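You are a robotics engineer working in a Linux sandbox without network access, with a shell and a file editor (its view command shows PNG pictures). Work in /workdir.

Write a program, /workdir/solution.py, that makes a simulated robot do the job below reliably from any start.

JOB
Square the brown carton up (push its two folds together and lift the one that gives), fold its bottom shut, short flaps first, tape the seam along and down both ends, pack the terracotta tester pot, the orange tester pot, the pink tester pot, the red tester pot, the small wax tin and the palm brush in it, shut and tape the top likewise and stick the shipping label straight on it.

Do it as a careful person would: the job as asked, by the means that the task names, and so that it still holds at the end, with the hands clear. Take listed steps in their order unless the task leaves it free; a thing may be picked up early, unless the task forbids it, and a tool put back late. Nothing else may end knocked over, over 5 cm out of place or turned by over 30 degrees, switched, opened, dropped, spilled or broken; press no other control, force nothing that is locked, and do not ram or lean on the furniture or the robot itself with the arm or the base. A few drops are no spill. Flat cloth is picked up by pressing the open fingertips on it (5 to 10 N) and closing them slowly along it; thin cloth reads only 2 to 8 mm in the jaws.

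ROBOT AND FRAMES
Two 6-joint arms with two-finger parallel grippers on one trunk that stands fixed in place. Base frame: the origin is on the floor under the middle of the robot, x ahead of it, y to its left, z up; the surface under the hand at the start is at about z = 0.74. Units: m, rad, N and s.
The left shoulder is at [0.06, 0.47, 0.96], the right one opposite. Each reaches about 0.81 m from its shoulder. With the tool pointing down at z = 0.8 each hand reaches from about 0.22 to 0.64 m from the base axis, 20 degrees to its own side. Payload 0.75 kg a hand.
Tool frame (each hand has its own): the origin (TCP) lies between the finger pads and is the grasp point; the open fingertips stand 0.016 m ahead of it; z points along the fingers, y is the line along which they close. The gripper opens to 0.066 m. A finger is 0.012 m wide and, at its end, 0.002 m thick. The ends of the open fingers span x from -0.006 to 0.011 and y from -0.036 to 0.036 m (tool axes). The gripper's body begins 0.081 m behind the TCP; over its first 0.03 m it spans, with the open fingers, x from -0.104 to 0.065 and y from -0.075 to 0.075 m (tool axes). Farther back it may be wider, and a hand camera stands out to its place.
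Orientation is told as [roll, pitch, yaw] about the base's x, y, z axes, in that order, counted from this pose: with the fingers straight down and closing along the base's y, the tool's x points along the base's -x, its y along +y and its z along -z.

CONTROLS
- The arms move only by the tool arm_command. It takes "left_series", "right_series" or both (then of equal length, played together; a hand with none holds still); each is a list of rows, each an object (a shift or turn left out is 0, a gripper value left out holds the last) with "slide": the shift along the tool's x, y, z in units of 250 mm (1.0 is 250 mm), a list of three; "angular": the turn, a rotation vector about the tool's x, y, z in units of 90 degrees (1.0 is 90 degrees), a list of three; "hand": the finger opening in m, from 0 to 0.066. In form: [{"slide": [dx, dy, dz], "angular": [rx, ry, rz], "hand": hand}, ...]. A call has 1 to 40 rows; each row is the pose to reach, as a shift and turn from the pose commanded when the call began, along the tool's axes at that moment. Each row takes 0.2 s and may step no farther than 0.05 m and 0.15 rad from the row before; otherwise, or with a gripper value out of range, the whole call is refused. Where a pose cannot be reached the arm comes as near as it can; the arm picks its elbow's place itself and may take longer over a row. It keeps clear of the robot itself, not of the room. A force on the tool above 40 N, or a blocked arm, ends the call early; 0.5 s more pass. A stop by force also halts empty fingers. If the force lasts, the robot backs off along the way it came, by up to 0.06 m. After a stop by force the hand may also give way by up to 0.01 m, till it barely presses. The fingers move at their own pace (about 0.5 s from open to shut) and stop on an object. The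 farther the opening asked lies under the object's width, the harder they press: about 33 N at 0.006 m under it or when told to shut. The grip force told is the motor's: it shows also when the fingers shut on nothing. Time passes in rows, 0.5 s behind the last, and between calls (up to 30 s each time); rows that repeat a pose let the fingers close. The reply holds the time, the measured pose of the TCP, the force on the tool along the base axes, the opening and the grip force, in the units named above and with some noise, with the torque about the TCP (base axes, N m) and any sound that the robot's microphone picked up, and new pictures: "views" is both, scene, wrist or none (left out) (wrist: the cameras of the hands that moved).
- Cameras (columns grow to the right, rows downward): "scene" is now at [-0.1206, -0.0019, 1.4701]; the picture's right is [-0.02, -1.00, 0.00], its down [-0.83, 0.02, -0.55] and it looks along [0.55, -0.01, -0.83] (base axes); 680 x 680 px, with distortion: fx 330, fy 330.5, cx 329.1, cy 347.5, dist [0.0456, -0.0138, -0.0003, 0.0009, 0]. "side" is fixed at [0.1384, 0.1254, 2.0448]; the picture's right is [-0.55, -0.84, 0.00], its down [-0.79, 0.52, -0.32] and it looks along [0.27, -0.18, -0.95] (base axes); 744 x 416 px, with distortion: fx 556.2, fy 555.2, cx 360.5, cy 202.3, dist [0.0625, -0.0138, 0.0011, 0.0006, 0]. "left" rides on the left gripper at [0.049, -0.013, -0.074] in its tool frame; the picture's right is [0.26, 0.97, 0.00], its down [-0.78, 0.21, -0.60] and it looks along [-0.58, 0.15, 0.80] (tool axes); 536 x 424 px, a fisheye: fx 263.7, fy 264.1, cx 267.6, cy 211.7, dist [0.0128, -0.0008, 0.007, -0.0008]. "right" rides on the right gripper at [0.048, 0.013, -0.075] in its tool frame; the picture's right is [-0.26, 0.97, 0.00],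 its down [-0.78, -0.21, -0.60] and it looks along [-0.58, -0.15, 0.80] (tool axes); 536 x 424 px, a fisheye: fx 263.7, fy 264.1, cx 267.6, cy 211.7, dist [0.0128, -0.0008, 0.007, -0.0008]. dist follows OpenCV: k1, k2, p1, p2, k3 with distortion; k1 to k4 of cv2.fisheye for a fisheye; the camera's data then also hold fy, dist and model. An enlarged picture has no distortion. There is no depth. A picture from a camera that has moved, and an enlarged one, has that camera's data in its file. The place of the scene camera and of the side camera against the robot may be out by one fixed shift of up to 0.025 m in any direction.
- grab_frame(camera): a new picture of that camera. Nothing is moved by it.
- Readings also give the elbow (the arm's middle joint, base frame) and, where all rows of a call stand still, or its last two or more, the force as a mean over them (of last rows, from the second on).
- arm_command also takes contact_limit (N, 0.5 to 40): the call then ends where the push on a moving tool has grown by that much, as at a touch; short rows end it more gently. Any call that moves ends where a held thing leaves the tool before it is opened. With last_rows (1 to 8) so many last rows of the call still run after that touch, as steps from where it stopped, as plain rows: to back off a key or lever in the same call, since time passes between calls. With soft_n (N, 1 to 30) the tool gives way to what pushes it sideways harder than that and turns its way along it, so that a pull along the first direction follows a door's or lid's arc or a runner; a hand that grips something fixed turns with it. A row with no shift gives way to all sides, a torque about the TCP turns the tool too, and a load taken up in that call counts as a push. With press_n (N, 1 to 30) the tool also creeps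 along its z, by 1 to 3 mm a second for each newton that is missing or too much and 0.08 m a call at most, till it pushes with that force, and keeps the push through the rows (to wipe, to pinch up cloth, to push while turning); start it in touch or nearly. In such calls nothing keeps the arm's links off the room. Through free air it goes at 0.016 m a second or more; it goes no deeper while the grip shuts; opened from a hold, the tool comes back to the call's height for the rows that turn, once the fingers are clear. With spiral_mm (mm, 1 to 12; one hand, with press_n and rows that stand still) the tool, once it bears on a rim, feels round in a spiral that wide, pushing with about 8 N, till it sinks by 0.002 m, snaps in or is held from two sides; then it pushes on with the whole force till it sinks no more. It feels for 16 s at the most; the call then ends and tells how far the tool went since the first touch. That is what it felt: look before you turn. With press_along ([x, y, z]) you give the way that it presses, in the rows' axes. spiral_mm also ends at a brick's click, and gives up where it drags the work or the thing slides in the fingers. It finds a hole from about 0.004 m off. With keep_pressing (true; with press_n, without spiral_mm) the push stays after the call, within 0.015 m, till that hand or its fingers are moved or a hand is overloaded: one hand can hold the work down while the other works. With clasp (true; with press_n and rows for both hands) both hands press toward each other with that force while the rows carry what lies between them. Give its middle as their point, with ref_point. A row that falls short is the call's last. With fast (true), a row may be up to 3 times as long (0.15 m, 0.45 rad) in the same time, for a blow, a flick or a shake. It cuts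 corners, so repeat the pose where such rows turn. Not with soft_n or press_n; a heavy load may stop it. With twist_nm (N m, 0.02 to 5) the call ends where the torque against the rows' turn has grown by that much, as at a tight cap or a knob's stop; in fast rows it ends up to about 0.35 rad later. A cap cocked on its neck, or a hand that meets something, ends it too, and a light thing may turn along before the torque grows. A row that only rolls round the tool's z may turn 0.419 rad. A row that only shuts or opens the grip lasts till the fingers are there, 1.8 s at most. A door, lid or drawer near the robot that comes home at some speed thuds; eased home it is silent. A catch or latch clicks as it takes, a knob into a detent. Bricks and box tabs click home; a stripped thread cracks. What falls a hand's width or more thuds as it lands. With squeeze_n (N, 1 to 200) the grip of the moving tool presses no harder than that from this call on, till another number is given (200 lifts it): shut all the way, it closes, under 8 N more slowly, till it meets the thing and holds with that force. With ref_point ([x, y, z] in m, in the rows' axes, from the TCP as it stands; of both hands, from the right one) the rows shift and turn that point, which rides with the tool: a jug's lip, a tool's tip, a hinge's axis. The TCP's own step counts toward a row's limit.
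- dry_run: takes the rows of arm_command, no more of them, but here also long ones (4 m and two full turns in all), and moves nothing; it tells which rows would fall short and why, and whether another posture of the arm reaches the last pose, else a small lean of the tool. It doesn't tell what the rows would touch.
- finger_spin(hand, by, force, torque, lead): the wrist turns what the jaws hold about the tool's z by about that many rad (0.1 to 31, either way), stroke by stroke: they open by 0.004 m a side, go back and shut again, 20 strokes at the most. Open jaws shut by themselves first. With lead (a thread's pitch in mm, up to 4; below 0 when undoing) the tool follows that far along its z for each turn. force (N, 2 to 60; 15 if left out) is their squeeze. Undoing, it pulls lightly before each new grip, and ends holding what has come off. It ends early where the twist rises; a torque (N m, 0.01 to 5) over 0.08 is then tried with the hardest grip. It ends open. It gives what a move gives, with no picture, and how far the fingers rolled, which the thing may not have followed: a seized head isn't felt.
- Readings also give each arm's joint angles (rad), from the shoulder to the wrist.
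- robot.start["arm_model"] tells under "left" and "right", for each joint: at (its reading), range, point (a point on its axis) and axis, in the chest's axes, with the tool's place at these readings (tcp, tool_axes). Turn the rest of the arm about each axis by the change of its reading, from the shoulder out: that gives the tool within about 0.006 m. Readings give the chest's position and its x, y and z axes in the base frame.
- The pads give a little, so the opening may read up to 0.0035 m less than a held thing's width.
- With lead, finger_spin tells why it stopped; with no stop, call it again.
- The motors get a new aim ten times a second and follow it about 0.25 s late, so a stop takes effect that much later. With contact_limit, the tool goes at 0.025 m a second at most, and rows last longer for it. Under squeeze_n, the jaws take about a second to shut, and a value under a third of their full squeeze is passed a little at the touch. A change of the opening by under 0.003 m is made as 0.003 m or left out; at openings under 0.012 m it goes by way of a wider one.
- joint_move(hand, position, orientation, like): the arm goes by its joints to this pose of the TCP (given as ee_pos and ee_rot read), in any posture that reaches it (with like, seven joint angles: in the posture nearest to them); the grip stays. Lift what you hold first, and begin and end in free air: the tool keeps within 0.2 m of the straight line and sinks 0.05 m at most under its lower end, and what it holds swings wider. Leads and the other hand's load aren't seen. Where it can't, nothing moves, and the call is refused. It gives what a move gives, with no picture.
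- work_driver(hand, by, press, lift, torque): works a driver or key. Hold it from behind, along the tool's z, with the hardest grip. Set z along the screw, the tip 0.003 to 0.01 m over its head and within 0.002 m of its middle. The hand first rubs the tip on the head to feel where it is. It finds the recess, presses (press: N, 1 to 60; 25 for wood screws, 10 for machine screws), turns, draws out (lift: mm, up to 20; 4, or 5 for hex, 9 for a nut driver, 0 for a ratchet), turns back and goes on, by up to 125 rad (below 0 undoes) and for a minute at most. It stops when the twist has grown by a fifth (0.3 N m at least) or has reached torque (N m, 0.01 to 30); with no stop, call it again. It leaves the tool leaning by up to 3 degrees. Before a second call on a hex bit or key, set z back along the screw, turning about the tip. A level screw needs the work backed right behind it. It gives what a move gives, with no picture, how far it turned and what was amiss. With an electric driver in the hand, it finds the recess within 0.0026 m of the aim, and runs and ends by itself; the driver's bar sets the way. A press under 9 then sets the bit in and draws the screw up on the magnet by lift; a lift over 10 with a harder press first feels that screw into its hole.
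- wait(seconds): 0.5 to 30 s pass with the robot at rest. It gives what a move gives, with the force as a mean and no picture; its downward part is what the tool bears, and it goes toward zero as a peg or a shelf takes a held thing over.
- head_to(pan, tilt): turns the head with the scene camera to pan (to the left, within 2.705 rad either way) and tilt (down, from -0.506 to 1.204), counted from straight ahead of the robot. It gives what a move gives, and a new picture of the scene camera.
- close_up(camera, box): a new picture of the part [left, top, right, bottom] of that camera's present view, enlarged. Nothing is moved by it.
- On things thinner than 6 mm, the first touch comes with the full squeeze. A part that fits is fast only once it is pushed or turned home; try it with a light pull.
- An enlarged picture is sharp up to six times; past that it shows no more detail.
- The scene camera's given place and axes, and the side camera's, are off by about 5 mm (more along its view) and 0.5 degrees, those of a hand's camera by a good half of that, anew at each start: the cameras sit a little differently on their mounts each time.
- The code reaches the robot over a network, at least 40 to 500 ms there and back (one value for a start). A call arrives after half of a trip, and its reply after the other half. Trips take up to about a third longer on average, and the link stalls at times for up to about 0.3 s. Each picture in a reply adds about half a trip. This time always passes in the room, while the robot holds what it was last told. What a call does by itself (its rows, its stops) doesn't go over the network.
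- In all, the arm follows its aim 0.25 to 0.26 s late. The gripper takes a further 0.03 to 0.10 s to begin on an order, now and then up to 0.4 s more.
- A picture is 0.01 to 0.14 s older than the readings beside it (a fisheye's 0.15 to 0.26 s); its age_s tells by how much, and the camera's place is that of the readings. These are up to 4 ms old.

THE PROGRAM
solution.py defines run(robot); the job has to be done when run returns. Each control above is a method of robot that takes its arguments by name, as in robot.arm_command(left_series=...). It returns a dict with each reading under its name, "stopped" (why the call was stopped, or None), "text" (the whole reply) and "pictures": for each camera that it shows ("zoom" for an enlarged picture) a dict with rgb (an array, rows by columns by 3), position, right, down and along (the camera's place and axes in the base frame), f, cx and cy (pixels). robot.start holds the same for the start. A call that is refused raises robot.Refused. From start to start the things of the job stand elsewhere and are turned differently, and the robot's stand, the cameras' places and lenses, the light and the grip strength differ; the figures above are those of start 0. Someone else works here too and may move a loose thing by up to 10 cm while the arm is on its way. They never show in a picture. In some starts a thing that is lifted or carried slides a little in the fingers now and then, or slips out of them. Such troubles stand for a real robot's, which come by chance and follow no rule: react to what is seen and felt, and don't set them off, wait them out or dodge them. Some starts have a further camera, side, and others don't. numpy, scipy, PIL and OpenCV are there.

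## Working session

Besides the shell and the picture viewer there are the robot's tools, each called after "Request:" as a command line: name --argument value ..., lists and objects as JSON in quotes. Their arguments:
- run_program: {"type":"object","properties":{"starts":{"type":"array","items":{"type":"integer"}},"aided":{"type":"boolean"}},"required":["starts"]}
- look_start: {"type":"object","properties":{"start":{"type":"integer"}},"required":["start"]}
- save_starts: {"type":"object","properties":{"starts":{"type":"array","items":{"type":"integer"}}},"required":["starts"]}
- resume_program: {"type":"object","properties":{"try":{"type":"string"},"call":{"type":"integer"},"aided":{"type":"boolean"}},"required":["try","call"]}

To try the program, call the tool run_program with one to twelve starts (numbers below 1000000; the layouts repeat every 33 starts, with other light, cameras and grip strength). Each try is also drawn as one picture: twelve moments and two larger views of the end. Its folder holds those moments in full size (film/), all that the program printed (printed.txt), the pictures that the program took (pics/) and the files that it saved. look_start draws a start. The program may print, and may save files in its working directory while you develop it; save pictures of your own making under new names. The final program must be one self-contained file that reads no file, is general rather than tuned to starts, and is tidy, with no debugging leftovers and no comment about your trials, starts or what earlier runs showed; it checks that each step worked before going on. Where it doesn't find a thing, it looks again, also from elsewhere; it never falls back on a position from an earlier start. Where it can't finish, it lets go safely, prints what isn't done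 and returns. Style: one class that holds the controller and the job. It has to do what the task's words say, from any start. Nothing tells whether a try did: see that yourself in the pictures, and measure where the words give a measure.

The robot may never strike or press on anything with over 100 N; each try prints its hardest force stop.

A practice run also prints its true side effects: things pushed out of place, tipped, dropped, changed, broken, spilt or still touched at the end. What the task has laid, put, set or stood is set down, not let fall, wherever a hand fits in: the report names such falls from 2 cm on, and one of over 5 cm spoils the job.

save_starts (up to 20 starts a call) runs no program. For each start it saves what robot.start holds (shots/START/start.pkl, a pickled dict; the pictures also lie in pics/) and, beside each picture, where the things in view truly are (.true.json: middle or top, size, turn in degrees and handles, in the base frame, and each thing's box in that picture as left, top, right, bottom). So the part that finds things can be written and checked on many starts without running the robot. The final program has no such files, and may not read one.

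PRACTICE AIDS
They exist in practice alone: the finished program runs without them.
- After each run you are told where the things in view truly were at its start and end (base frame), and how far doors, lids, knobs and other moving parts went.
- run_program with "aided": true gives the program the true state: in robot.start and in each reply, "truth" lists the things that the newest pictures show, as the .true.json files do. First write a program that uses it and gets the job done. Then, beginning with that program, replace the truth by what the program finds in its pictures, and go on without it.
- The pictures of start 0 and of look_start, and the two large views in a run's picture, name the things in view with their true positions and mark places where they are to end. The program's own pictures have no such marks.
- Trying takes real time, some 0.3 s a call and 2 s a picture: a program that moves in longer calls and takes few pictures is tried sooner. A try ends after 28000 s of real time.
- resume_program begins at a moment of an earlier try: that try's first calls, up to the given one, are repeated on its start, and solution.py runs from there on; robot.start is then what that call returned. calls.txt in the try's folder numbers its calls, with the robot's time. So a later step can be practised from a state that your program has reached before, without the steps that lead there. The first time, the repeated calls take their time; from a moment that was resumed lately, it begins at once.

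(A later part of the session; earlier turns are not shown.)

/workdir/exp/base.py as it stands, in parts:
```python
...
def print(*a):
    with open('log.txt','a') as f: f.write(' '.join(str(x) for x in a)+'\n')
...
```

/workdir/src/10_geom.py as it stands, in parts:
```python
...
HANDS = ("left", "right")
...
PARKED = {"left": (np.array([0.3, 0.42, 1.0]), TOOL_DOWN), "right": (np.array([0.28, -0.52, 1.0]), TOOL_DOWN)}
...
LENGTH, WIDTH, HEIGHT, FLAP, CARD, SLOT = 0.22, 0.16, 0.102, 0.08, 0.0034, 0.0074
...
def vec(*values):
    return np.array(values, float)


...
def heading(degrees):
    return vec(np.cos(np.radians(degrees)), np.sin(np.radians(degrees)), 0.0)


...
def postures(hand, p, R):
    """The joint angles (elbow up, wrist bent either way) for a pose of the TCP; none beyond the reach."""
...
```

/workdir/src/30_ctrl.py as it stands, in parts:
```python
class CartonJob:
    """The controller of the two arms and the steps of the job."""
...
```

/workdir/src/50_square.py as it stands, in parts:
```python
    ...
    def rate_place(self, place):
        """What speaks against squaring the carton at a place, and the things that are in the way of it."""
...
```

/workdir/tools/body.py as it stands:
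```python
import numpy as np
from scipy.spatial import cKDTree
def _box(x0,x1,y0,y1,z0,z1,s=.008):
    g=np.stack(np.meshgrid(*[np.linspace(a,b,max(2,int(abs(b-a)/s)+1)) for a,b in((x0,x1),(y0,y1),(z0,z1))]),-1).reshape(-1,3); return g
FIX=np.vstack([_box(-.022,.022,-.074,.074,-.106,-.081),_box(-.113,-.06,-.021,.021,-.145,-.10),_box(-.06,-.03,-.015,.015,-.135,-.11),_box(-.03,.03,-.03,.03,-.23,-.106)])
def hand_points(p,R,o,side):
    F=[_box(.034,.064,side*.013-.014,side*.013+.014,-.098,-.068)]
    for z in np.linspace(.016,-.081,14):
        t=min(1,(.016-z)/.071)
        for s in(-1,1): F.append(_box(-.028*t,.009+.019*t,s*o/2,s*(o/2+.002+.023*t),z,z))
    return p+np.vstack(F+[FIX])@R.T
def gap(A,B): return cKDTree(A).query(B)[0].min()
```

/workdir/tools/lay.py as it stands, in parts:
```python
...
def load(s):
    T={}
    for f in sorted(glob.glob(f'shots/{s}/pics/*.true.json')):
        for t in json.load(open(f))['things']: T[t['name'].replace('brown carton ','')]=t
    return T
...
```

```bash
cd /workdir && cat src/60_tape.py src/65_pack.py exp/dev.py; ls exp | tr '\n' ' '; cat tools/lib.py | head -60
```

```text
    # ------------------------------------------------------------------ taping

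    def hold_seam(self):
        """The left hand takes the shut flaps over from the right one, and they walk along till it is near the middle."""
        def left(along, up, push=None, tilt=52):
            return reaching("left", self.on_box(along, 0, up), tilt, 0.05, push)

        def right(along, up, push=None):
            return tipped(self.on_box(along, 0, up), leaning(bearing(self.axis), 0), OPEN, push)

        self.follow({"left": [left(-0.15, 0.04, tilt=80), left(-0.13, 0.04, tilt=58), left(-0.085, 0.012)]}, speed=0.08)
        self.follow({"left": [left(-0.085, 0.003, -8 * Z)]}, speed=0.03)
        self.follow({"right": [right(-0.01, 0.015, 0), right(0.06, 0.015), right(0.06, 0.003, -8 * Z)]}, speed=0.08)
        self.follow({"left": [left(-0.085, 0.015, 0), left(-0.03, 0.015), left(-0.03, 0.003, -12 * Z)]}, speed=0.08)
        self.follow({"right": [right(0.06, 0.02, 0), right(0.16, 0.1)]})

    def take_gun(self):
        roller, G = self.gun
        R = G @ leaning(0, 30)
        tips = roller + G @ GUN_GRIP
        self.approach({"right": [tipped(tips + 0.14 * Z, R), tipped(tips + 0.02 * Z - 0.03 * R[:, 2], R, 0.05)]}, 0.05)
        self.make_up("right")
        self.follow({"right": [tipped(tips, R)]}, speed=0.06)
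        self.make_up("right")
        self.grip("right", 0.0)
        self.hold_gun(GUN_GRIP + vec(0.003, -0.0035, -0.004), leaning(0, 37.5))
        self.ease("right")
        self.shift("right", 0.16 * Z, speed=0.08)

    def hold_gun(self, tips, R):
        """Notes where the fingertips are and how the hand is turned, in the gun's axes."""
        self.in_hand = (tips - R @ TIP, R)
        self.contact["right"] = -R.T @ self.in_hand[0]

    def gun_at(self, along, up, lean, push=None, across=0.0):
        """A waypoint that has the roller on the seam's line and the handle leaning toward the box's right end."""
        nose = slant(-self.axis, lean)
        G = np.stack([nose, np.cross(np.cross(self.axis, Z), nose), np.cross(self.axis, Z)], axis=1)
        return self.on_box(along, across, up) + G @ self.in_hand[0], G @ self.in_hand[1], None, push

    def flip_wrist(self, to):
        """Takes the right wrist through its straight posture to a waypoint while the roller stays in its place."""
        start, roller = self.q["right"], self.contact["right"]
        end = next(q for q in postures("right", *to[:2]) if q[4] * start[4] < 0)
        places = [p + R @ roller for p, R in (self.aim["right"], to[:2])]
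        steps, q = [], start
        for t in np.linspace(0, 1, 25)[1:]:
            wrist = (start + t * (end - start))[3:]

            def miss(arm):
                p, R = arm_chain("right", np.r_[arm, wrist])[:2]
                return p + R @ roller - places[0] - t * (places[1] - places[0])

            q = np.r_[least_squares(miss, q[:3]).x, wrist]
            steps.append(q)
        self.lead_joints("right", steps, spin=0.3)

    def roll(self, *path, speed=0.04):
        """Leads the roller through places (along, up) with a lean and a push (toward the left end, downward)."""
        return self.follow({"right": [self.gun_at(along, up, lean, -leftward * self.axis - down * Z)
                                      for along, up, lean, leftward, down in path]}, speed=speed)

    def start_strip(self):
        """Sticks the tape on the right end, and rolls it up and over the edge till it holds the flaps."""
        self.swing({"right": [self.gun_at(0.2, 0.03, 50), self.gun_at(0.13, -TAPE_DOWN, 50), self.gun_at(0.04, 0.02, 20)]})
        self.roll((ON_END + 0.015, 0.01 - TAPE_DOWN, 50, 0, 0), speed=0.1)
        self.make_up("right")
        self.roll((ON_END, 0.01 - TAPE_DOWN, 50, 2.5, 0))
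        self.roll((ON_END, -0.005, 45, 2.5, 0), (ON_END - 0.008, ON_TOP, 38, 2, 0))
        self.roll((0.1, ON_TOP, 28, 1.5, 2))
        self.roll((0.08, ON_TOP, 22, 1, 4), (0.03, ON_TOP, 20, 0.5, 4))

    def finish_strip(self):
        """Rolls the tape on along the seam and down the left end, where the gun's blade cuts it."""
        def holding(up, push=None):
            return tipped(self.on_box(-0.06, 0.058, up), leaning(bearing(self.axis) - 41, 60), 0.01, push)

        self.follow({"left": [reaching("left", self.on_box(-0.035, 0, 0.02), 52, push=0),
                              reaching("left", self.on_box(-0.12, 0.04, 0.06), 45)]})
        self.approach({"left": [holding(0.03), holding(0.003, -10 * Z)]}, speed=0.05)
        self.roll((0.03, ON_TOP + 0.02, 20, 0, 0))
        self.flip_wrist(self.gun_at(0.03, ON_TOP + 0.02, -20))
        self.roll((0.04, ON_TOP + 0.01, -20, 0, 0))
        self.make_up("right")
        self.roll((0.04, ON_TOP, -20, 0, 4), (-0.04, ON_TOP, -30, 0.5, 4))
        self.roll((-0.1, ON_TOP, -48, 0.5, 3))
        self.roll((0.005 - ON_END, ON_TOP - 0.002, -55, 0, 1.5), (-ON_END, -0.002, -60, -2, 1), (-ON_END, -0.01, -62, -5, 1))
        self.roll((-ON_END, -TAPE_DOWN, -62, -5, 1))
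        self.roll((-ON_END, -TAPE_DOWN, -36, -3, 0))
        self.roll((-ON_END - 0.03, 0.01 - TAPE_DOWN, -36, 0, 0), (-ON_END - 0.03, 0.06, -30, 0, 0), (0.03, 0.08, -20, 0, 0), speed=0.1)
        self.follow({"left": [holding(0.03, 0)]})
        self.swing({"left": [PARKED["left"]]})
        self.flip_wrist(self.gun_at(0.04, 0.08, 20))

    def put_gun_back(self):
        roller, G = self.gun
        p, R = roller + G @ self.in_hand[0], G @ self.in_hand[1]
        self.roll((0.2, 0.06, 40, 0, 0), speed=0.15)
        self.swing({"right": [(p + 0.16 * Z, R)]})
        self.swing({"right": [(p + 0.03 * Z, R), (p, R)]}, speed=0.1)
        self.contact["right"] = TIP
        self.make_up("right")
        self.move("right", p - 0.002 * Z, speed=0.03)
        self.grip("right", 0.05)
        self.ease("right")
        self.move("right", p + 0.015 * Z - 0.03 * R[:, 2])
        self.swing({"right": [(p + 0.16 * Z, R)]})

    # ------------------------------------------------------------------ packing

    def obstacles(self, but=None):
        found = [block(place, TABLE + THINGS[name][1], THINGS[name][0] / 2) for name, place in self.things.items() if name != but]
        return found + list(self.fixtures.values())

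    def holding(self, name, foot, R, up=0.0, opening=None):
        """A waypoint that has the pads near the top of a thing which stands on a point."""
        return foot + (THINGS[name][1] - 0.007 + up) * Z - R @ PAD, R, opening

    @staticmethod
    def gape(name):
        return min(OPEN, THINGS[name][0] + 0.015)

    def grasps(self, hand, name, foot, tilts, rise):
        """The tool's axes with which a hand can come down on a thing and lift it, the best first."""
        rated, others = [], self.obstacles(name)
        for toward, tilt in itertools.product(range(-180, 180, 6), tilts):
            R = leaning(toward, tilt)
            path = [self.holding(name, foot, R, up) for up in (rise, 0)]
            reach = min((path_margin(hand, q, path) for q in postures(hand, *path[0][:2])[:1]), default=-1.0)
            room = clearance(hand_points(*path[1][:2], self.gape(name)), others) if reach > 0.03 else 0.0
            if room > 0.002:
                aside = abs(wrap(toward - bearing(foot - SHOULDER[hand])))
                rated.append((min(room, 0.02) / 0.02 + min(reach, 0.2) / 0.4 - aside / 400 - tilt / 200, R))
        return [R for _, R in sorted(rated, key=lambda entry: -entry[0])]

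    def pick(self, hand, name, R, rise):
        foot = self.things[name]
        self.approach({hand: [self.holding(name, foot, R, rise), self.holding(name, foot, R, 0.035)]}, self.gape(name))
        self.make_up(hand)
        self.follow({hand: [self.holding(name, foot, R)]}, speed=0.06)
        self.grip(hand, 0.0, squeeze_n=15)
        self.ease(hand)
        self.follow({hand: [self.holding(name, foot, R, rise)]})
        return abs(self.opening(hand) - THINGS[name][0]) < 0.008

    def put(self, hand, name, foot, R, rise):
        self.swing({hand: [self.holding(name, foot, R, up) for up in (rise, 0)]}, speed=0.15, arch=max(0.13 - rise, 0))
        self.make_up(hand)
        self.follow({hand: [self.holding(name, foot, R, 0.03)]}, speed=0.08)
        self.make_up(hand)
        self.follow({hand: [self.holding(name, foot, R, 0.003)]}, speed=0.04)
        self.grip(hand, THINGS[name][0] + 0.009, squeeze_n=200)
        self.follow({hand: [self.holding(name, foot, R, rise)]}, speed=0.1)
        self.ease(hand)

    def shift_thing(self, name, spots):
        """Sets a thing on the first of the spots that a hand can take it to."""
        for spot, hand, tilt in itertools.product(spots, HANDS, (15, 30, 36, 42, 48)):
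            taking = self.grasps(hand, name, self.things[name], [tilt], 0.07)
            putting = taking and self.grasps(hand, name, spot, [tilt], 0.07)
            if putting:
                self.pick(hand, name, taking[0], 0.07)
                self.put(hand, name, spot, putting[0], 0.07)
                self.things[name] = spot
                return self.park(hand)
        raise RuntimeError(f"no hand can move the {name} aside")

    def pack(self):
        self.fixtures["box"] = block(self.rim, self.rim[2] + FLAP, CARD, (LENGTH / 2, WIDTH / 2), self.axis)
        rise, places = HEIGHT + FLAP + 0.02, list(PLACES)
        while self.things:
            name = min(self.things, key=lambda name: np.linalg.norm(self.things[name] - SHOULDER["right"]) + (name == "wax tin" and len(places) > 4))
            if not self.grasps("right", name, self.things[name], [PACKING_TILT], rise):
                self.park("right")
                self.shift_thing(name, [vec(0.34, 0.06, TABLE)])
            self.pick("right", name, self.grasps("right", name, self.things[name], [PACKING_TILT], rise)[0], rise)
            along, across, toward = places.pop(0)
            foot = self.on_box(along, across, TABLE - self.rim[2] + (0.018 if name == "wax tin" else FLOOR))
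            self.put("right", name, foot, leaning(bearing(self.axis) + toward, PACKING_TILT), rise)
            del self.things[name]

import json, pickle, time
DRY=False
np.set_printoptions(precision=3,suppress=True,linewidth=170)
def log(*a):
    with open('log.txt','a') as f: f.write(' '.join(str(x) for x in a)+'\n')
class Dev(CartonJob):
    SKIP=('robot','now','T','watch','follow','approach','roll')
    watch=None
    def follow(s,*a,**k):
        r=super().follow(*a,**k)
        if s.watch: s.zoom(*s.watch)
        if getattr(s,'rolling',0) and 'right' in a[0]: roller(s)
        return r
    quiet=False
    def __init__(s,robot):
        s.n=0; s.T={}
        super().__init__(robot)
        if RESUME:
            d=pickle.loads(RESUME); s.__dict__.update(d); s.quiet=False
            if 'q' not in d: s.q={h:postures(h,*s.aim[h])[0] for h in HANDS}
    def dump(s):
        d={k:v for k,v in s.__dict__.items() if k not in s.SKIP}
        def strip(v):
            if isinstance(v,dict): return {k:(strip(x) if k!='rgb' else np.zeros(x.shape[:2]+(0,),np.uint8)) for k,x in v.items() if k!='smooth'}
            return v
        with open('state.pk','ab') as f: pickle.dump((s.n,pickle.dumps(strip(d))),f)
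    def call(s,name,**a):
        s.dump()
        r=super().call(name,**a); s.n+=1
        if r.get('truth') is not None and r.get('pictures'): s.T={t['name'].replace('brown carton ',''):t for t in r['truth']}
        return r
    def play(s,rows,**o):
        ok=super().play(rows,**o); L=s.now
        if ok:
            with open('joints.pk','ab') as f:
                for h in HANDS: pickle.dump((h,h in rows,arm_joints(h,*s.sent[h],s.q[h]),s.joints(h),s.way[h],L[h+'_force'],L[h+'_moment'],s.push[h],s.contact[h] is not TIP,s.sent[h],s.read_pose(h)),f)
        if not s.quiet or not ok:
          for h in rows:
            p,R=s.pose(h)
            log(f"#{s.n} t={L['time_s']:.0f} {h[0]} tip={p+R@TIP} d={np.round(s.held_back(h)*1000).astype(int)} dR={np.round(np.degrees(rotvec(R@s.aim[h][1].T))).astype(int)} F={np.round(L[h+'_force']).astype(int)} o={L[h+'_opening']*1000:.1f} g={L[h+'_grasp_force']:.0f}")
        extra=[l[:200] for l in L['text'].split('\n') if not l.startswith(('time_s','left_','right_','chest','head pan','left joints','right joints','stops so'))]
        if extra: log('   ',extra)
        return ok
    def set_joints(s,h):
        j=s.joints(h); t=s.now['time_s']; q=s.q[h]; super().set_joints(h); far=np.abs(j+s.offsets[h]-q).max()
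        if far>.2 or not s.quiet: log(f"#{s.n} joints {h[0]} by {far:.2f} in {s.now['time_s']-t:.1f}s",np.round(s.held_back(h)*1000).astype(int),np.round(np.degrees(rotvec(s.pose(h)[1]@s.aim[h][1].T)),1),s.now['stopped'] or '')
    def zoom(s,P,size):
        v=s.look_close(np.array(P,float),size); s.truth(); return v
    def truth(s):
        T=getattr(s,'T',{})
        log(f'  @{s.n}',' | '.join(f"{n} {t.get('centre',t.get('top'))} y{t.get('yaw')} t{t.get('tilt')}" for n,t in T.items() if n in('brown carton','red tape gun')),'|',
            ' '.join(f"{n[0].upper()}{n.split()[1][0]}={t['now']:.0f}" for n,t in sorted(T.items()) if 'now' in t and n.split()[0] in('left','right','front','back')))
def tip(P,R,o=None,side=0,push=None): return (np.array(P,float)-R@(TIP+Y*side*(o or 0)/2),R,o,push)
def run(robot):
    b=Dev(robot)
    try: script(b)
    except Exception:
        import traceback; log('\n'.join(l for l in traceback.format_exc().split('\n') if 'solution.py' in l or l[:1].isalpha())[-600:])
    b.dump()
def camdown(h,t): return leaning(h,t)
def camup(h,t): return camdown(h,t)@turn(Z,180)
def flatframe(b):
    e=about_z(b.flat[2])[:,0]; n=np.cross(e,Z); L=vec(*b.flat[:2],0.74)-0.19*e
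    return L,e,n,(lambda d,w,z:L+d*e+w*n+z*Z)
def trueflat(b):
    if DRY: return
    if 'brown carton' in b.T: t=b.T['brown carton']; c=vec(*t['centre'][:2],.74)
    else: t=b.T['inside']; c=vec(*t['top'][:2],.74)+0.045*heading(t['yaw']+90)
    yaw=t['yaw']
    ax=[v['axis'] for k,v in b.T.items() if k.endswith('wall')]
    if ax: yaw=yaw+wrap(bearing(ax[0])+90-yaw,180)
    b.flat=vec(*(c+.08*heading(yaw))[:2],np.radians(yaw))
def angle(b):
    for k,s in (('left wall',1),('right wall',1),('back wall',-1)):
        if k in b.T: return b.T[k]['now'] if s>0 else 180-b.T[k]['now']
def tz(b,h): return b.pose(h)[0]+b.pose(h)[1]@TIP
def truebox(b,lying,default):
    "centre and long axis of the squared tube from the truth"
    if DRY: return default
    T=b.T; fl=[k for k in T if k.startswith(('back','front')) and k.endswith('flap')]
    e=unit(vec(*T[fl[0]]['axis'][:2],0)); e=e if e[1]<0 else -e; m=np.cross(Z,e)
    if lying:
        t=T.get('back wall'); t=t if t and t['centre'][2]>.85 else T['brown carton']
        a=angle(b); c=vec(*t['centre'][:2],.74+.0834)
        if t is T.get('back wall'): c=c-e*.08*cos(a)
        return c,e
    P=[vec(*T[k]['pivot']) for k in fl]; S=[T[k] for k in T if k.startswith(('left','right')) and k.endswith('flap')]
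    top=lambda t:t['pivot'][2]>.80 and t['pivot'][2]>max(x['pivot'][2] for x in S)-.03
    return None
def dumpT(b):
    for k,t in b.T.items():
        if 'wall' in k or 'flap' in k or k in('brown carton','inside'): log('    ',k,t.get('centre',t.get('top')),t.get('pivot',''),t.get('axis',''),t.get('now',''))
def setbox(b,end='bottom'):
    "rim centre and axis of the standing box from the truth"
    if DRY: return
    T=b.T; F={k.split()[0]:t for k,t in T.items() if k.endswith(end+' flap')}
    t=F.get('front') or F.get('back'); e=unit(vec(*t['axis'][:2],0)); e=e if e@b.axis>0 else -e; m=np.cross(Z,e)
    Lg=[vec(*F[k]['pivot']) for k in('front','back') if k in F]; S=[vec(*F[k]['pivot']) for k in('left','right') if k in F]
    est=[p-m*LONG_HINGE*np.sign((p-b.rim)@m) for p in Lg]+[p-e*SHORT_HINGE*np.sign((p-b.rim)@e)+.004*Z for p in S]
    c=np.mean(est,axis=0); log('  box',c,round(bearing(e),1),'moved',np.round((c-b.rim)@np.array([e,m,Z]).T*1000),'n',len(est)); b.rim,b.axis=c,e
def truegun(b,c=(0.515,-0.417),yaw=10):
    t=b.T.get('red tape gun')
    if t: c,yaw=t['centre'],t['yaw']
    G=turn(Z,yaw); b.gun=(vec(c[0],c[1],GUN_LEVEL)+G@vec(.1385,-.0525,0),G)
def roller(b):
    p,R=b.pose('right'); G=R@b.in_hand[1].T; r=p-G@b.in_hand[0]
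    A=np.array([b.axis,np.cross(Z,b.axis),Z]); t=b.T.get('red tape gun')
    log('    roller',np.round(A@(r-b.rim)*1000),'gun true-model',t and np.round(A@(t['centre']-r+G@vec(.1385,-.0525,0))*1000),'axis',np.round(np.degrees(A@G[:,2])))
def inhand(b,t=37.5,z=-.021):
    R=leaning(0,t); b.in_hand=(vec(-.178,.031,z)-R@TIP,R); b.contact['right']=-R.T@b.in_hand[0]
def truehand(b):
    "in-hand pose from the truth while the gun is about level"
    t=b.T.get('red tape gun')
    if not t: return
    G=turn(Z,t['yaw'])@turn(Y,t['tilt']); r=vec(*t['centre'])+G@vec(.1385,-.0525,0); p,R=b.pose('right')
    Rh=G.T@R; tips=G.T@(p+R@TIP-r); log('  in hand',np.round(tips*1000),np.round(np.degrees(rotvec(Rh@leaning(0,37.5).T)),1)); b.hold_gun(tips,Rh)
NAMES={'terracotta tester pot':'terracotta pot','orange tester pot':'orange pot','pink tester pot':'pink pot','red tester pot':'red pot','small wax tin':'wax tin','palm brush':'palm brush'}
def truethings(b):
    for k,n in NAMES.items():
        if k in b.T: log('    ',n,b.T[k]['centre'],b.T[k].get('tilt'))
base.py dev.py e1.py e10.py e11.py e12.py e13.py e14.py e15.py e16.py e17.py e18.py e19.py e2.py e20.py e21.py e22.py e23.py e24.py e25.py e26.py e27.py e28.py e29.py e3.py e30.py e31.py e32.py e33.py e34.py e35.py e36.py e37.py e38.py e39.py e4.py e40.py e41.py e42.py e43.py e44.py e45.py e46.py e47.py e48.py e49.py e5.py e50.py e51.py e52.py e53.py e54.py e6.py e7.py e8.py e9.py import glob,json,pickle,sys,os,time
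for f in sorted(glob.glob('/workdir/src/[0-8]*.py')): pass
exec(''.join(open(f).read() for f in sorted(glob.glob('/workdir/src/[0-8]*.py'))))
np.set_printoptions(precision=3,suppress=True,linewidth=170)
def plain(pic):
    v=dict(pic); v['p']=np.array(pic['position'],float); u,_,w=np.linalg.svd(np.array([pic['right'],pic['down'],pic['along']],float).T); v['R']=u@w; return v
def loadview(path):
    path=path.replace('.png',''); d=json.load(open(path+'.json')); d['rgb']=cv2.imread(path+'.png')[...,::-1].copy(); return plain(d)
def truth(s):
    T={}
    for f in sorted(glob.glob(f'/workdir/shots/{s}/pics/*.true.json')):
        for t in json.load(open(f))['things']: T[t['name'].replace('brown carton ','')]=t
    return T
def rundir(r):
    r=str(r).split('_'); return glob.glob(f'/workdir/runs/{int(r[0]):03d}_'+('start'+r[1] if len(r)>1 else '*'))[0]
def states(r):
    S={}
    with open(rundir(r)+'/state.pk','rb') as f:
        while True:
            try: k,s=pickle.load(f)
            except EOFError: return S
            S[k]=s
def runview(r,name,st,table=None):
    v=loadview(glob.glob(rundir(r)+f'/pics/*{name}*.png')[0]); v['camera']='scene'; v['q']=None
    set_place(v,st['offsets'],st['mounts']); v['table']=table if table is not None else table_colour(v); return v
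def overlay(v,parts,mid,size,px=500,hidden=()):
    top=top_view(v,mid,size,size/px,hidden); im=np.nan_to_num(sample(v['rgb'].astype(np.float32),project(v,top['grid'])))
    im=(255*(im/255)**.75*np.where(top['known'],1,.6)[...,None]).astype(np.uint8)
    for c,m in painted(top,parts).items():
        e=(m-cv2.erode(m,np.ones((3,3))))>0; im[e]=(0,255,255) if c!='any' else (0,255,0)
    return np.ascontiguousarray(im[:px,:px][::-1,::-1])
def sheet(ims,cols=3,out='/workdir/tmp/m.png'):
    ims=list(ims)
    while len(ims)%cols: ims.append(ims[0]*0)
    cv2.imwrite(out,np.vstack([np.hstack(ims[i:i+cols]) for i in range(0,len(ims),cols)])[...,::-1])
```

```bash
cd /workdir && for e in 42 44 45 46 47 48 49 50 51 52 53 54; do echo "--- e$e"; cat exp/e$e.py | cut -c1-220; done | head -170; cat tools/dry.py
```

```text
--- e42
def script(b):
    self=b; b.quiet=True; b.contact=dict.fromkeys(HANDS,TIP)
    c,e=vec(.426,-.161,.823),heading(-73.2)
    b.stand_up(c,e,vec(.395,-.19,.74+.131),heading(-59))
    b.park(); b.rim,b.axis=vec(.398,-.186,.922),heading(-59); W=(vec(.40,-.19,.92),.45)
    b.zoom(*W); setbox(b)
    b.fold_short_flaps(); b.zoom(*W); setbox(b)
    b.fold_long_flaps(); b.zoom(*W); setbox(b); b.quiet=False
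    b.hold_seam(); b.zoom(*W); setbox(b); b.zoom(vec(.45,-.4,.8),.4); truegun(b)
    b.take_gun(); b.zoom(vec(.5,-.4,.92),.4); roller(b)
    b.watch=W; b.rolling=True
    b.tape_seam()
--- e44
def script(b):
    b.rolling=True; b.watch=(b.on_box(-.03,0,0),.36)
    src=b.follow; n=[0]
    def skip(*a,**k): pass
    b.follow=skip; ap=b.approach; b.approach=skip; r=b.roll
    def roll(*p,**k):
        del b.follow,b.approach,b.roll; return r(*p,**k)
    b.roll=roll
    b.finish_strip(); b.watch=None; b.rolling=False
    b.follow({'right':[b.gun_at(0,.12,-20)]}); b.flip_wrist(b.gun_at(0.04,.12,20)); b.follow({'right':[b.gun_at(.2,.1,40)]})
    b.zoom(b.on_box(-.05,0,-.02),.3); b.follow({"left":[(b.aim["left"][0]+.03*Z,None,None,0)]}); b.swing({"left":[tipped(b.on_box(-.22,0,.03),leaning(-60,65))]}); b.look("left"); b.swing({"left":[PARKED["left"]]}); b.zoo
--- e45
def script(b):
    b.rolling=True; b.watch=(b.on_box(-.115,0,-.02),.16); self=b
    self.roll((-0.1, ON_TOP, -48, 0.5, 3))
    self.roll((0.005 - ON_END, ON_TOP - 0.002, -55, 0, 1.5))
    self.roll((-ON_END, -0.002, -60, -2, 1))
    self.roll((-ON_END, -0.01, -62, -5, 1))
    self.roll((-ON_END, -0.03, -62, -5, 1))
    self.roll((-ON_END, -0.055, -62, -5, 1))
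    self.roll((-ON_END-.03, -0.055, -62, 0, 0))
    self.roll((-ON_END, -0.055, -62, -5, 0))
    self.roll((-ON_END, -0.055, -38, -4, 0))
    self.roll((-ON_END-.04, -0.04, -55, 0, 0))
--- e46
def script(b):
    b.quiet=True; self=b
    def holding(up, push=None):
        return tipped(self.on_box(-0.06, 0.058, up), leaning(bearing(self.axis) - 41, 60), 0.01, push)
    self.roll((-ON_END - 0.03, 0.06, -30, 0, 0), (0.03, 0.08, -20, 0, 0), speed=0.1)
    self.follow({"left": [holding(0.03, 0)]})
    self.swing({"left": [PARKED["left"]]})
    self.flip_wrist(self.gun_at(0.04, 0.08, 20)); b.quiet=False; b.rolling=False
    b.watch=(vec(.48,-.4,.84),.4)
    b.put_gun_back()
    b.swing({'right':[PARKED['right']]}); b.watch=(vec(.40,-.12,.9),.6); b.zoom(*b.watch); setbox(b)
    b.tip_over(b.rim-.051*Z,b.axis,vec(.44,-.16,.74+.0834),heading(-73),(0,-.01))
    b.park(); dumpT(b)
--- e47
def script(b):
    b.watch=(vec(.42,-.14,.9),.55)
    c,e=vec(.47,-.13,.74+.0834),heading(-73)
    pf=b.posture_for
    def show(h,p):
        r=pf(h,p); log('posture',h,len(p),np.round(r[0],2),r[1]); return r
    b.posture_for=show; b.SKIP+=('posture_for','SKIP')
    b.lay_down(c,e)
    b.park(); b.zoom(*b.watch); dumpT(b)
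--- e48
def script(b):
    b.quiet=True; W=(vec(.40,-.18,.9),.5); b.zoom(*W)
    def clasp(side, lean, o, up=0, gap=0.0, push=0):
        axis=b.axis; R=leaning(bearing(-side*axis),90-lean)
        return tipped(b.on_box(0,0,-.06+up) + side * axis * (LENGTH / 2 + CARD + 0.0045 * abs(sin(lean)) + gap), R, o, -side * axis * push)
    both=lambda *S:{h:[clasp(side,*s) for s in S] for h,side in zip(HANDS,(-1,1))}
    b.swing(both((8,.04,.12,.04),(8,.04,0,.02)),.04)
    for lean,o,F in ((8,.04,5),(8,0,5),(20,0,5),(20,.04,5),(32,0,5),(45,0,5),(45,.04,14)):
        log('---',lean,o,F)
        b.follow(both((lean,o,0,.015)))
        b.quiet=False
        b.follow(both((lean,o,0,0),(lean,o,0,0,F),(lean,o,.025,0,F)),speed=.04); b.zoom(*W); b.quiet=True
        b.follow(both((lean,o,0,0,F),(lean,o,0,0,0),(lean,o,0,.015)),speed=.04); b.zoom(*W)
--- e49
def script(b):
    b.quiet=True; W=(vec(.40,-.12,.9),.55)


    b.things={n:vec(*p,TABLE) for n,p in {'terracotta pot':(.656,.117),'orange pot':(.316,.181),'pink pot':(.449,.139),'red pot':(.467,.268),'wax tin':(.548,.328),'palm brush':(.35,.31)}.items()}
    b.fixtures={'feeder':block((.66,.225),.815,0,(.06,.06))}
    put=b.put; b.SKIP+=('put','SKIP')
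    def myput(hand,name,foot,R,rise):
        log('put',hand,name,foot,round(b.opening(hand),4)); b.quiet=hand=='left'
        put(hand,name,foot,R,rise); b.quiet=True
        if hand=='right': b.zoom(vec(.4,-.18,.85),.4); truethings(b); setbox(b,'top')
    b.put=myput
    b.pack(); b.park(); b.zoom(vec(.4,-.18,.85),.4); truethings(b); setbox(b,'top')
--- e50
def script(b):
    b.quiet=True
    b.zoom(vec(.35,.31,.77),.15); b.zoom(vec(.64,.225,.8),.25)
    for P,tw,tl in ((vec(.35,.31,.77),-30,40),(vec(.62,.225,.81),-25,50)):
        R=leaning(tw,tl); p=P-.11*R[:,2]+.02*Z
        b.swing({'left':[(p,R)]}); b.look('left')
    R=leaning(-10,80,180); b.swing({'left':[(vec(.5,.24,.87),R)]}); b.look('left')
    b.park('left')
--- e51
def script(b):
    b.quiet=True; W=(vec(.40,-.19,.86),.45)
    b.zoom(*W); setbox(b,'top')
    b.fold_short_flaps(); b.zoom(*W); setbox(b,'top')
    b.fold_long_flaps(); b.zoom(*W); setbox(b,'top')
    b.hold_seam(); b.zoom(*W); setbox(b,'top'); b.zoom(vec(.45,-.4,.8),.4); truegun(b)
    b.take_gun(); b.zoom(vec(.5,-.4,.92),.4); truehand(b); roller(b)
    b.quiet=False
    b.start_strip(); b.zoom(*W); setbox(b,'top')
    b.finish_strip(); b.zoom(*W); setbox(b,'top'); b.quiet=True
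    b.put_gun_back(); b.park(); b.zoom(*W); setbox(b,'top')
--- e52
def script(b):
    b.quiet=False; p,R=b.aim['right']; W=(vec(.40,-.19,.86),.45)
    b.swing({'right':[(p+.16*Z,R)]},speed=.08)
    b.zoom(vec(.5,-.4,.92),.4); truehand(b); roller(b)
    if b.opening('right')<.01: return
    b.start_strip(); b.zoom(*W); setbox(b,'top')
    b.finish_strip(); b.zoom(*W); setbox(b,'top'); b.quiet=True
    b.put_gun_back(); b.park(); b.zoom(*W); setbox(b,'top')
--- e53
def lab(b):
    t=b.T.get('shipping label'); log('   label',t and {k:t[k] for k in('centre','yaw','tilt','foot_top_z','size')})
def script(b):
    b.quiet=False; E=vec(.583,.225,.815); d=heading(0)
    def at(x,z,tilt=78,o=None,roll=90): return tipped(E+x*d+z*Z,leaning(bearing(d),tilt,roll),o)
    path=b.best_of('left',[[at(-.06,.06,roll=r),at(-.025,.002,roll=r),at(.014,0,roll=r)] for r in (90,-90)])
    r=90 if np.allclose(path[0][1],at(0,0)[1]) else -90; log(r)
    b.approach({'left':path[:2]},.024); b.make_up('left'); b.look('left')
    b.follow({'left':path[2:]},speed=.04); b.make_up('left'); b.zoom(E,.2)
    b.grip('left',0.0); b.zoom(E,.2); lab(b)
    for x,z in((.014,.015),(.02,.04),(.02,.07),(-.02,.11)):
        b.follow({'left':[at(x,z,roll=r)]},speed=.04); b.zoom(E+vec(.03,0,.04),.25); lab(b)
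    b.look('left')
--- e54
def lab(b):
    t=b.T.get('shipping label')
    log('   label',t and (np.round(np.array([b.axis,np.cross(Z,b.axis),Z])@(t['centre']-b.rim)*1000),t['yaw'],t['tilt'],t['foot_top_z']))
def script(b):
    b.quiet=False; c=-.04; W=(b.on_box(0,c,.02),.28)
    def left(x,z,tilt=72,o=None): return tipped(b.on_box(x,c,z),leaning(bearing(b.axis),tilt,90),o)
    def right(x,z,push=None,cc=c): return tipped(b.on_box(x,cc,z),leaning(bearing(b.axis)+180,10),.04,push)
    b.swing({'left':[left(-.035,.09,78),left(-.04,.01)]}); b.make_up('left'); b.zoom(*W); lab(b)
    for w in (left(-.033,.045,78),left(-.04,.025,76),left(-.043,.008)):
        b.follow({'left':[w]},speed=.04); b.zoom(*W); lab(b)
    b.approach({'right':[right(.02,.06),right(.02,.01)]},.04)
    b.follow({'right':[right(.02,.003,-6*Z)]},speed=.03); b.zoom(*W); lab(b)
    b.follow({'left':[left(-.043,.012,o=.01)]},rest=2); b.zoom(*W); lab(b)
    b.follow({'left':[left(-.075,.014)]},speed=.03); b.zoom(*W); lab(b)
    b.follow({'left':[left(-.13,.05)]},speed=.08); b.follow({'right':[right(.02,.06,0)]}); b.zoom(*W); lab(b)
    b.park(); b.zoom(*W); lab(b)
"""kinematic dry run of solution.py (resume state inside) to catch reach errors and bugs"""
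import body,os,sys,pickle,numpy as np
os.makedirs('/workdir/tmp/dry',exist_ok=True); os.chdir('/workdir/tmp/dry')
for f in os.listdir('.'): os.remove(f)
G={}; exec(compile(open('/workdir/solution.py').read(),'solution.py','exec'),G)
Rot=G['Rotation']; st=pickle.loads(G['RESUME'])
class Mock:
    class Refused(Exception): pass
    def __init__(s):
        s.P=dict(st['sent']); s.q=st.get('q') or {h:G['postures'](h,*s.P[h])[0] for h in s.P}; s.q=dict(s.q); s.o={'left':.066,'right':.066}; s.t=0; s.n=st['n']; s.start=s.reply()
    def reply(s):
        r=dict(stopped=None,text='',time_s=s.t,pictures={})
        for h,(p,R) in s.P.items():
            q=s.q[h]
            if q is None: q=np.zeros(6); print('DRY: no ik',h,p)
            q=q+G['joint_lag'](h,q,np.zeros(6),np.zeros(3),np.zeros(3)); p,R=G['arm_chain'](h,q)[:2]
            r.update({h+'_ee_pos':list(p),h+'_ee_rot':list(Rot.from_matrix(R@G['TOOL_DOWN']).as_euler('xyz')),h+'_joint angles':list(np.insert(q*G['JOINT_SIGN'][h],2,0)),
                h+'_force':[0,0,0],h+'_moment':[0,0,0],h+'_opening':s.o[h],h+'_grasp_force':0})
        return r
    def arm_command(s,**a):
        s.n+=1; P0=dict(s.P); n=max(len(a.get(h+'_series') or []) for h in s.P); assert n<=40; worst=1; step=0
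        for k in range(n):
            for h in s.P:
                rows=a.get(h+'_series')
                if not rows: continue
                r=rows[k]; p0,R0=P0[h]; last=s.P[h]
                p=p0+R0@np.array(r['slide'])*.25; R=R0@Rot.from_rotvec(np.array(r['angular'])*np.pi/2).as_matrix()
                if np.linalg.norm(p-last[0])>0.05 or np.linalg.norm(G['rotvec'](last[1].T@R))>0.15: print('DRY: step too long',h,p)
                q=G['arm_joints'](h,p,R,s.q[h])
                if q is not None: step=max(step,np.abs(q-s.q[h]).max()); s.q[h]=q
                s.P[h]=(p,R); s.o[h]=r.get('hand',s.o[h])
            if np.linalg.norm(s.P['left'][0]-s.P['right'][0])<.35: 
                A,B=[body.hand_points(*s.P[h],s.o[h],1 if h=='right' else -1) for h in s.P]; d,i=body.cKDTree(A).query(B); j=d.argmin()
                if d[j]<worst: worst=d[j]; who=[(h,np.round((x-s.P[h][0])@s.P[h][1]*1000).astype(int).tolist()) for h,x in zip(s.P,(A[i[j]],B[j]))]
        if worst<.03: print(f'DRY #{s.n}: hands {worst*1000:.0f} mm apart',who)
        if step>.5: print(f'DRY #{s.n}: joint step {step:.2f}')
        s.t+=n*.2+.7; return s.reply()
    def joint_move(s,hand,position,orientation,like=None):
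        s.n+=1; s.P[hand]=(np.array(position),Rot.from_euler('xyz',orientation).as_matrix()@G['TOOL_DOWN'])
        s.q[hand]=G['arm_joints'](hand,*s.P[hand],np.delete(like,2)*G['JOINT_SIGN'][hand] if like else s.q[hand]); return s.reply()
    def wait(s,seconds): s.n+=1; s.t+=seconds; return s.reply()
    def pic(s,name):
        s.n+=1; r=s.reply(); r['pictures']={name:dict(st['lens'],rgb=np.zeros((680,680,3),np.uint8))}; return r
    def close_up(s,**a): return s.pic('zoom')
    def grab_frame(s,camera): return s.pic(camera)
    def head_to(s,**a): return s.pic('scene')
G['DRY']=True
m=Mock(); G['run'](m)
L=open('log.txt').read() if os.path.exists('log.txt') else ''
print('DRY t=%.0f'%m.t, L[L.index('Traceback'):][-500:] if 'Traceback' in L else ('ok' if 'Error' not in L else L[-400:]))
```

```bash
cd /workdir && cat > src/65_pack.py <<'E'

    # ------------------------------------------------------------------ packing

    def pack(self):
        pass
E
cat > tools/plan.py <<'E'
exec(open('/workdir/tools/lib.py').read())
Ls=pickle.load(open('/workdir/tmp/layouts.pk','rb'))
def job(s):
    b=CartonJob.__new__(CartonJob); L=Ls[s]
    b.flat,b.gun,b.label,b.things=L['flat'],L['gun'],L['label'],dict(L['things']); b.rim=None; b.packed=[]
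    b.q={h:postures(h,*PARKED[h])[0] for h in HANDS}
    return b
if __name__=='__main__':
  for s in Ls:
    b=job(s); t=time.time()
    places = [vec(*(vec(x, y, 0) + (LENGTH + WIDTH) / 2 * heading(yaw))[:2], yaw)
                  for x in np.arange(0.32, 0.41, 0.02) for y in np.arange(-0.1, 0.07, 0.015) for yaw in (-64, -72, -80)]
    place = min(places, key=lambda place: b.rate_place(place)[0] + np.linalg.norm((place - b.flat)[:2]))
    r,n=b.rate_place(place)
    print(s,np.round(b.flat,2),'->',np.round(place,2),'%.1f'%r,[k[:3] for k in n],'gun',np.round(b.gun,2),'%.0fs'%(time.time()-t),flush=True)
E
timeout 550 python3 tools/plan.py
```

```text
0 [   0.54   -0.26 -100.  ] -> [  0.35  -0.26 -80.  ] 5.4 ['ter', 'red', 'wax', 'pal'] gun [ 0.42 -0.56 -8.15] 1s
1 [  0.42  -0.28 -86.  ] -> [  0.4   -0.24 -72.  ] 2.5 ['ter', 'pal'] gun [ 0.52 -0.61 27.53] 1s
2 [ 0.47 -0.29 -8.  ] -> [  0.4   -0.25 -72.  ] 3.7 ['ter', 'pin', 'pal'] gun [  0.41  -0.62 -11.82] 1s
3 [  0.44  -0.28 -60.  ] -> [  0.46  -0.19 -72.  ] 2.1 ['pin', 'pal'] gun [  0.41  -0.59 -11.37] 1s
4 [   0.46   -0.22 -130.  ] -> [  0.4   -0.24 -72.  ] 0.5 [] gun [ 0.51 -0.54  6.99] 1s
5 [  0.42  -0.24 -89.  ] -> [  0.4   -0.22 -72.  ] 1.5 ['pal'] gun [ 0.51 -0.54 -1.5 ] 1s
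6 [  0.39  -0.2  -78.  ] -> [  0.4   -0.19 -72.  ] 0.5 [] gun [ 0.45 -0.55  2.56] 1s
7 [  0.51  -0.22 -97.  ] -> [  0.44  -0.22 -72.  ] 1.4 ['pal'] gun [ 0.42 -0.63  9.87] 1s
8 [  0.43  -0.26 -87.  ] -> [  0.4   -0.12 -72.  ] 3.4 ['ter', 'pin', 'red'] gun [ 0.45 -0.52 10.73] 1s
9 [  0.4   -0.17 -90.  ] -> [  0.35  -0.2  -80.  ] 1.2 [] gun [ 0.43 -0.48  2.62] 1s
10 [  0.4   -0.32 -92.  ] -> [  0.4   -0.25 -72.  ] 3.7 ['ter', 'pin', 'pal'] gun [ 0.48 -0.63 -0.23] 1s
11 [  0.43  -0.24 -90.  ] -> [  0.35  -0.26 -80.  ] 3.4 ['ter', 'red'] gun [ 0.43 -0.58 10.37] 1s
12 [  0.47  -0.25 -51.  ] -> [  0.42  -0.22 -72.  ] 1.2 ['ter'] gun [ 0.48 -0.6  -0.86] 1s
13 [   0.44   -0.3  -103.  ] -> [  0.43  -0.23 -80.  ] 3.2 ['red', 'pal'] gun [ 0.45 -0.66 -9.51] 1s
14 [  0.46  -0.26 -69.  ] -> [  0.35  -0.18 -80.  ] 3.2 ['pin', 'pal'] gun [ 0.44 -0.54  3.67] 1s
15 [  0.42  -0.14 -84.  ] -> [  0.4   -0.18 -72.  ] 0.5 [] gun [ 0.5  -0.52  0.11] 1s
16 [  0.42  -0.2  -74.  ] -> [  0.41  -0.2  -80.  ] 0.5 [] gun [ 0.49 -0.52 13.65] 1s
17 [  0.48  -0.18 -90.  ] -> [  0.39  -0.21 -80.  ] 1.5 ['ter'] gun [ 0.48 -0.54  9.95] 1s
18 [  0.48  -0.14 -73.  ] -> [  0.4   -0.19 -72.  ] 0.9 [] gun [ 0.57 -0.46  0.42] 1s
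19 [  0.43  -0.24 -90.  ] -> [  0.39  -0.2  -80.  ] 2.5 ['pin', 'pal'] gun [ 0.43 -0.58 10.03] 1s
20 [  0.41  -0.18 -65.  ] -> [  0.42  -0.13 -72.  ] 0.2 [] gun [ 0.5  -0.51 -5.88] 1s
21 [   0.39   -0.24 -110.  ] -> [  0.41  -0.21 -80.  ] 2.7 ['pin', 'pal'] gun [ 0.46 -0.59 -7.8 ] 1s
22 [  0.48  -0.08 -90.  ] -> [  0.39  -0.14 -80.  ] 0.5 [] gun [ 0.47 -0.43  9.81] 1s
```

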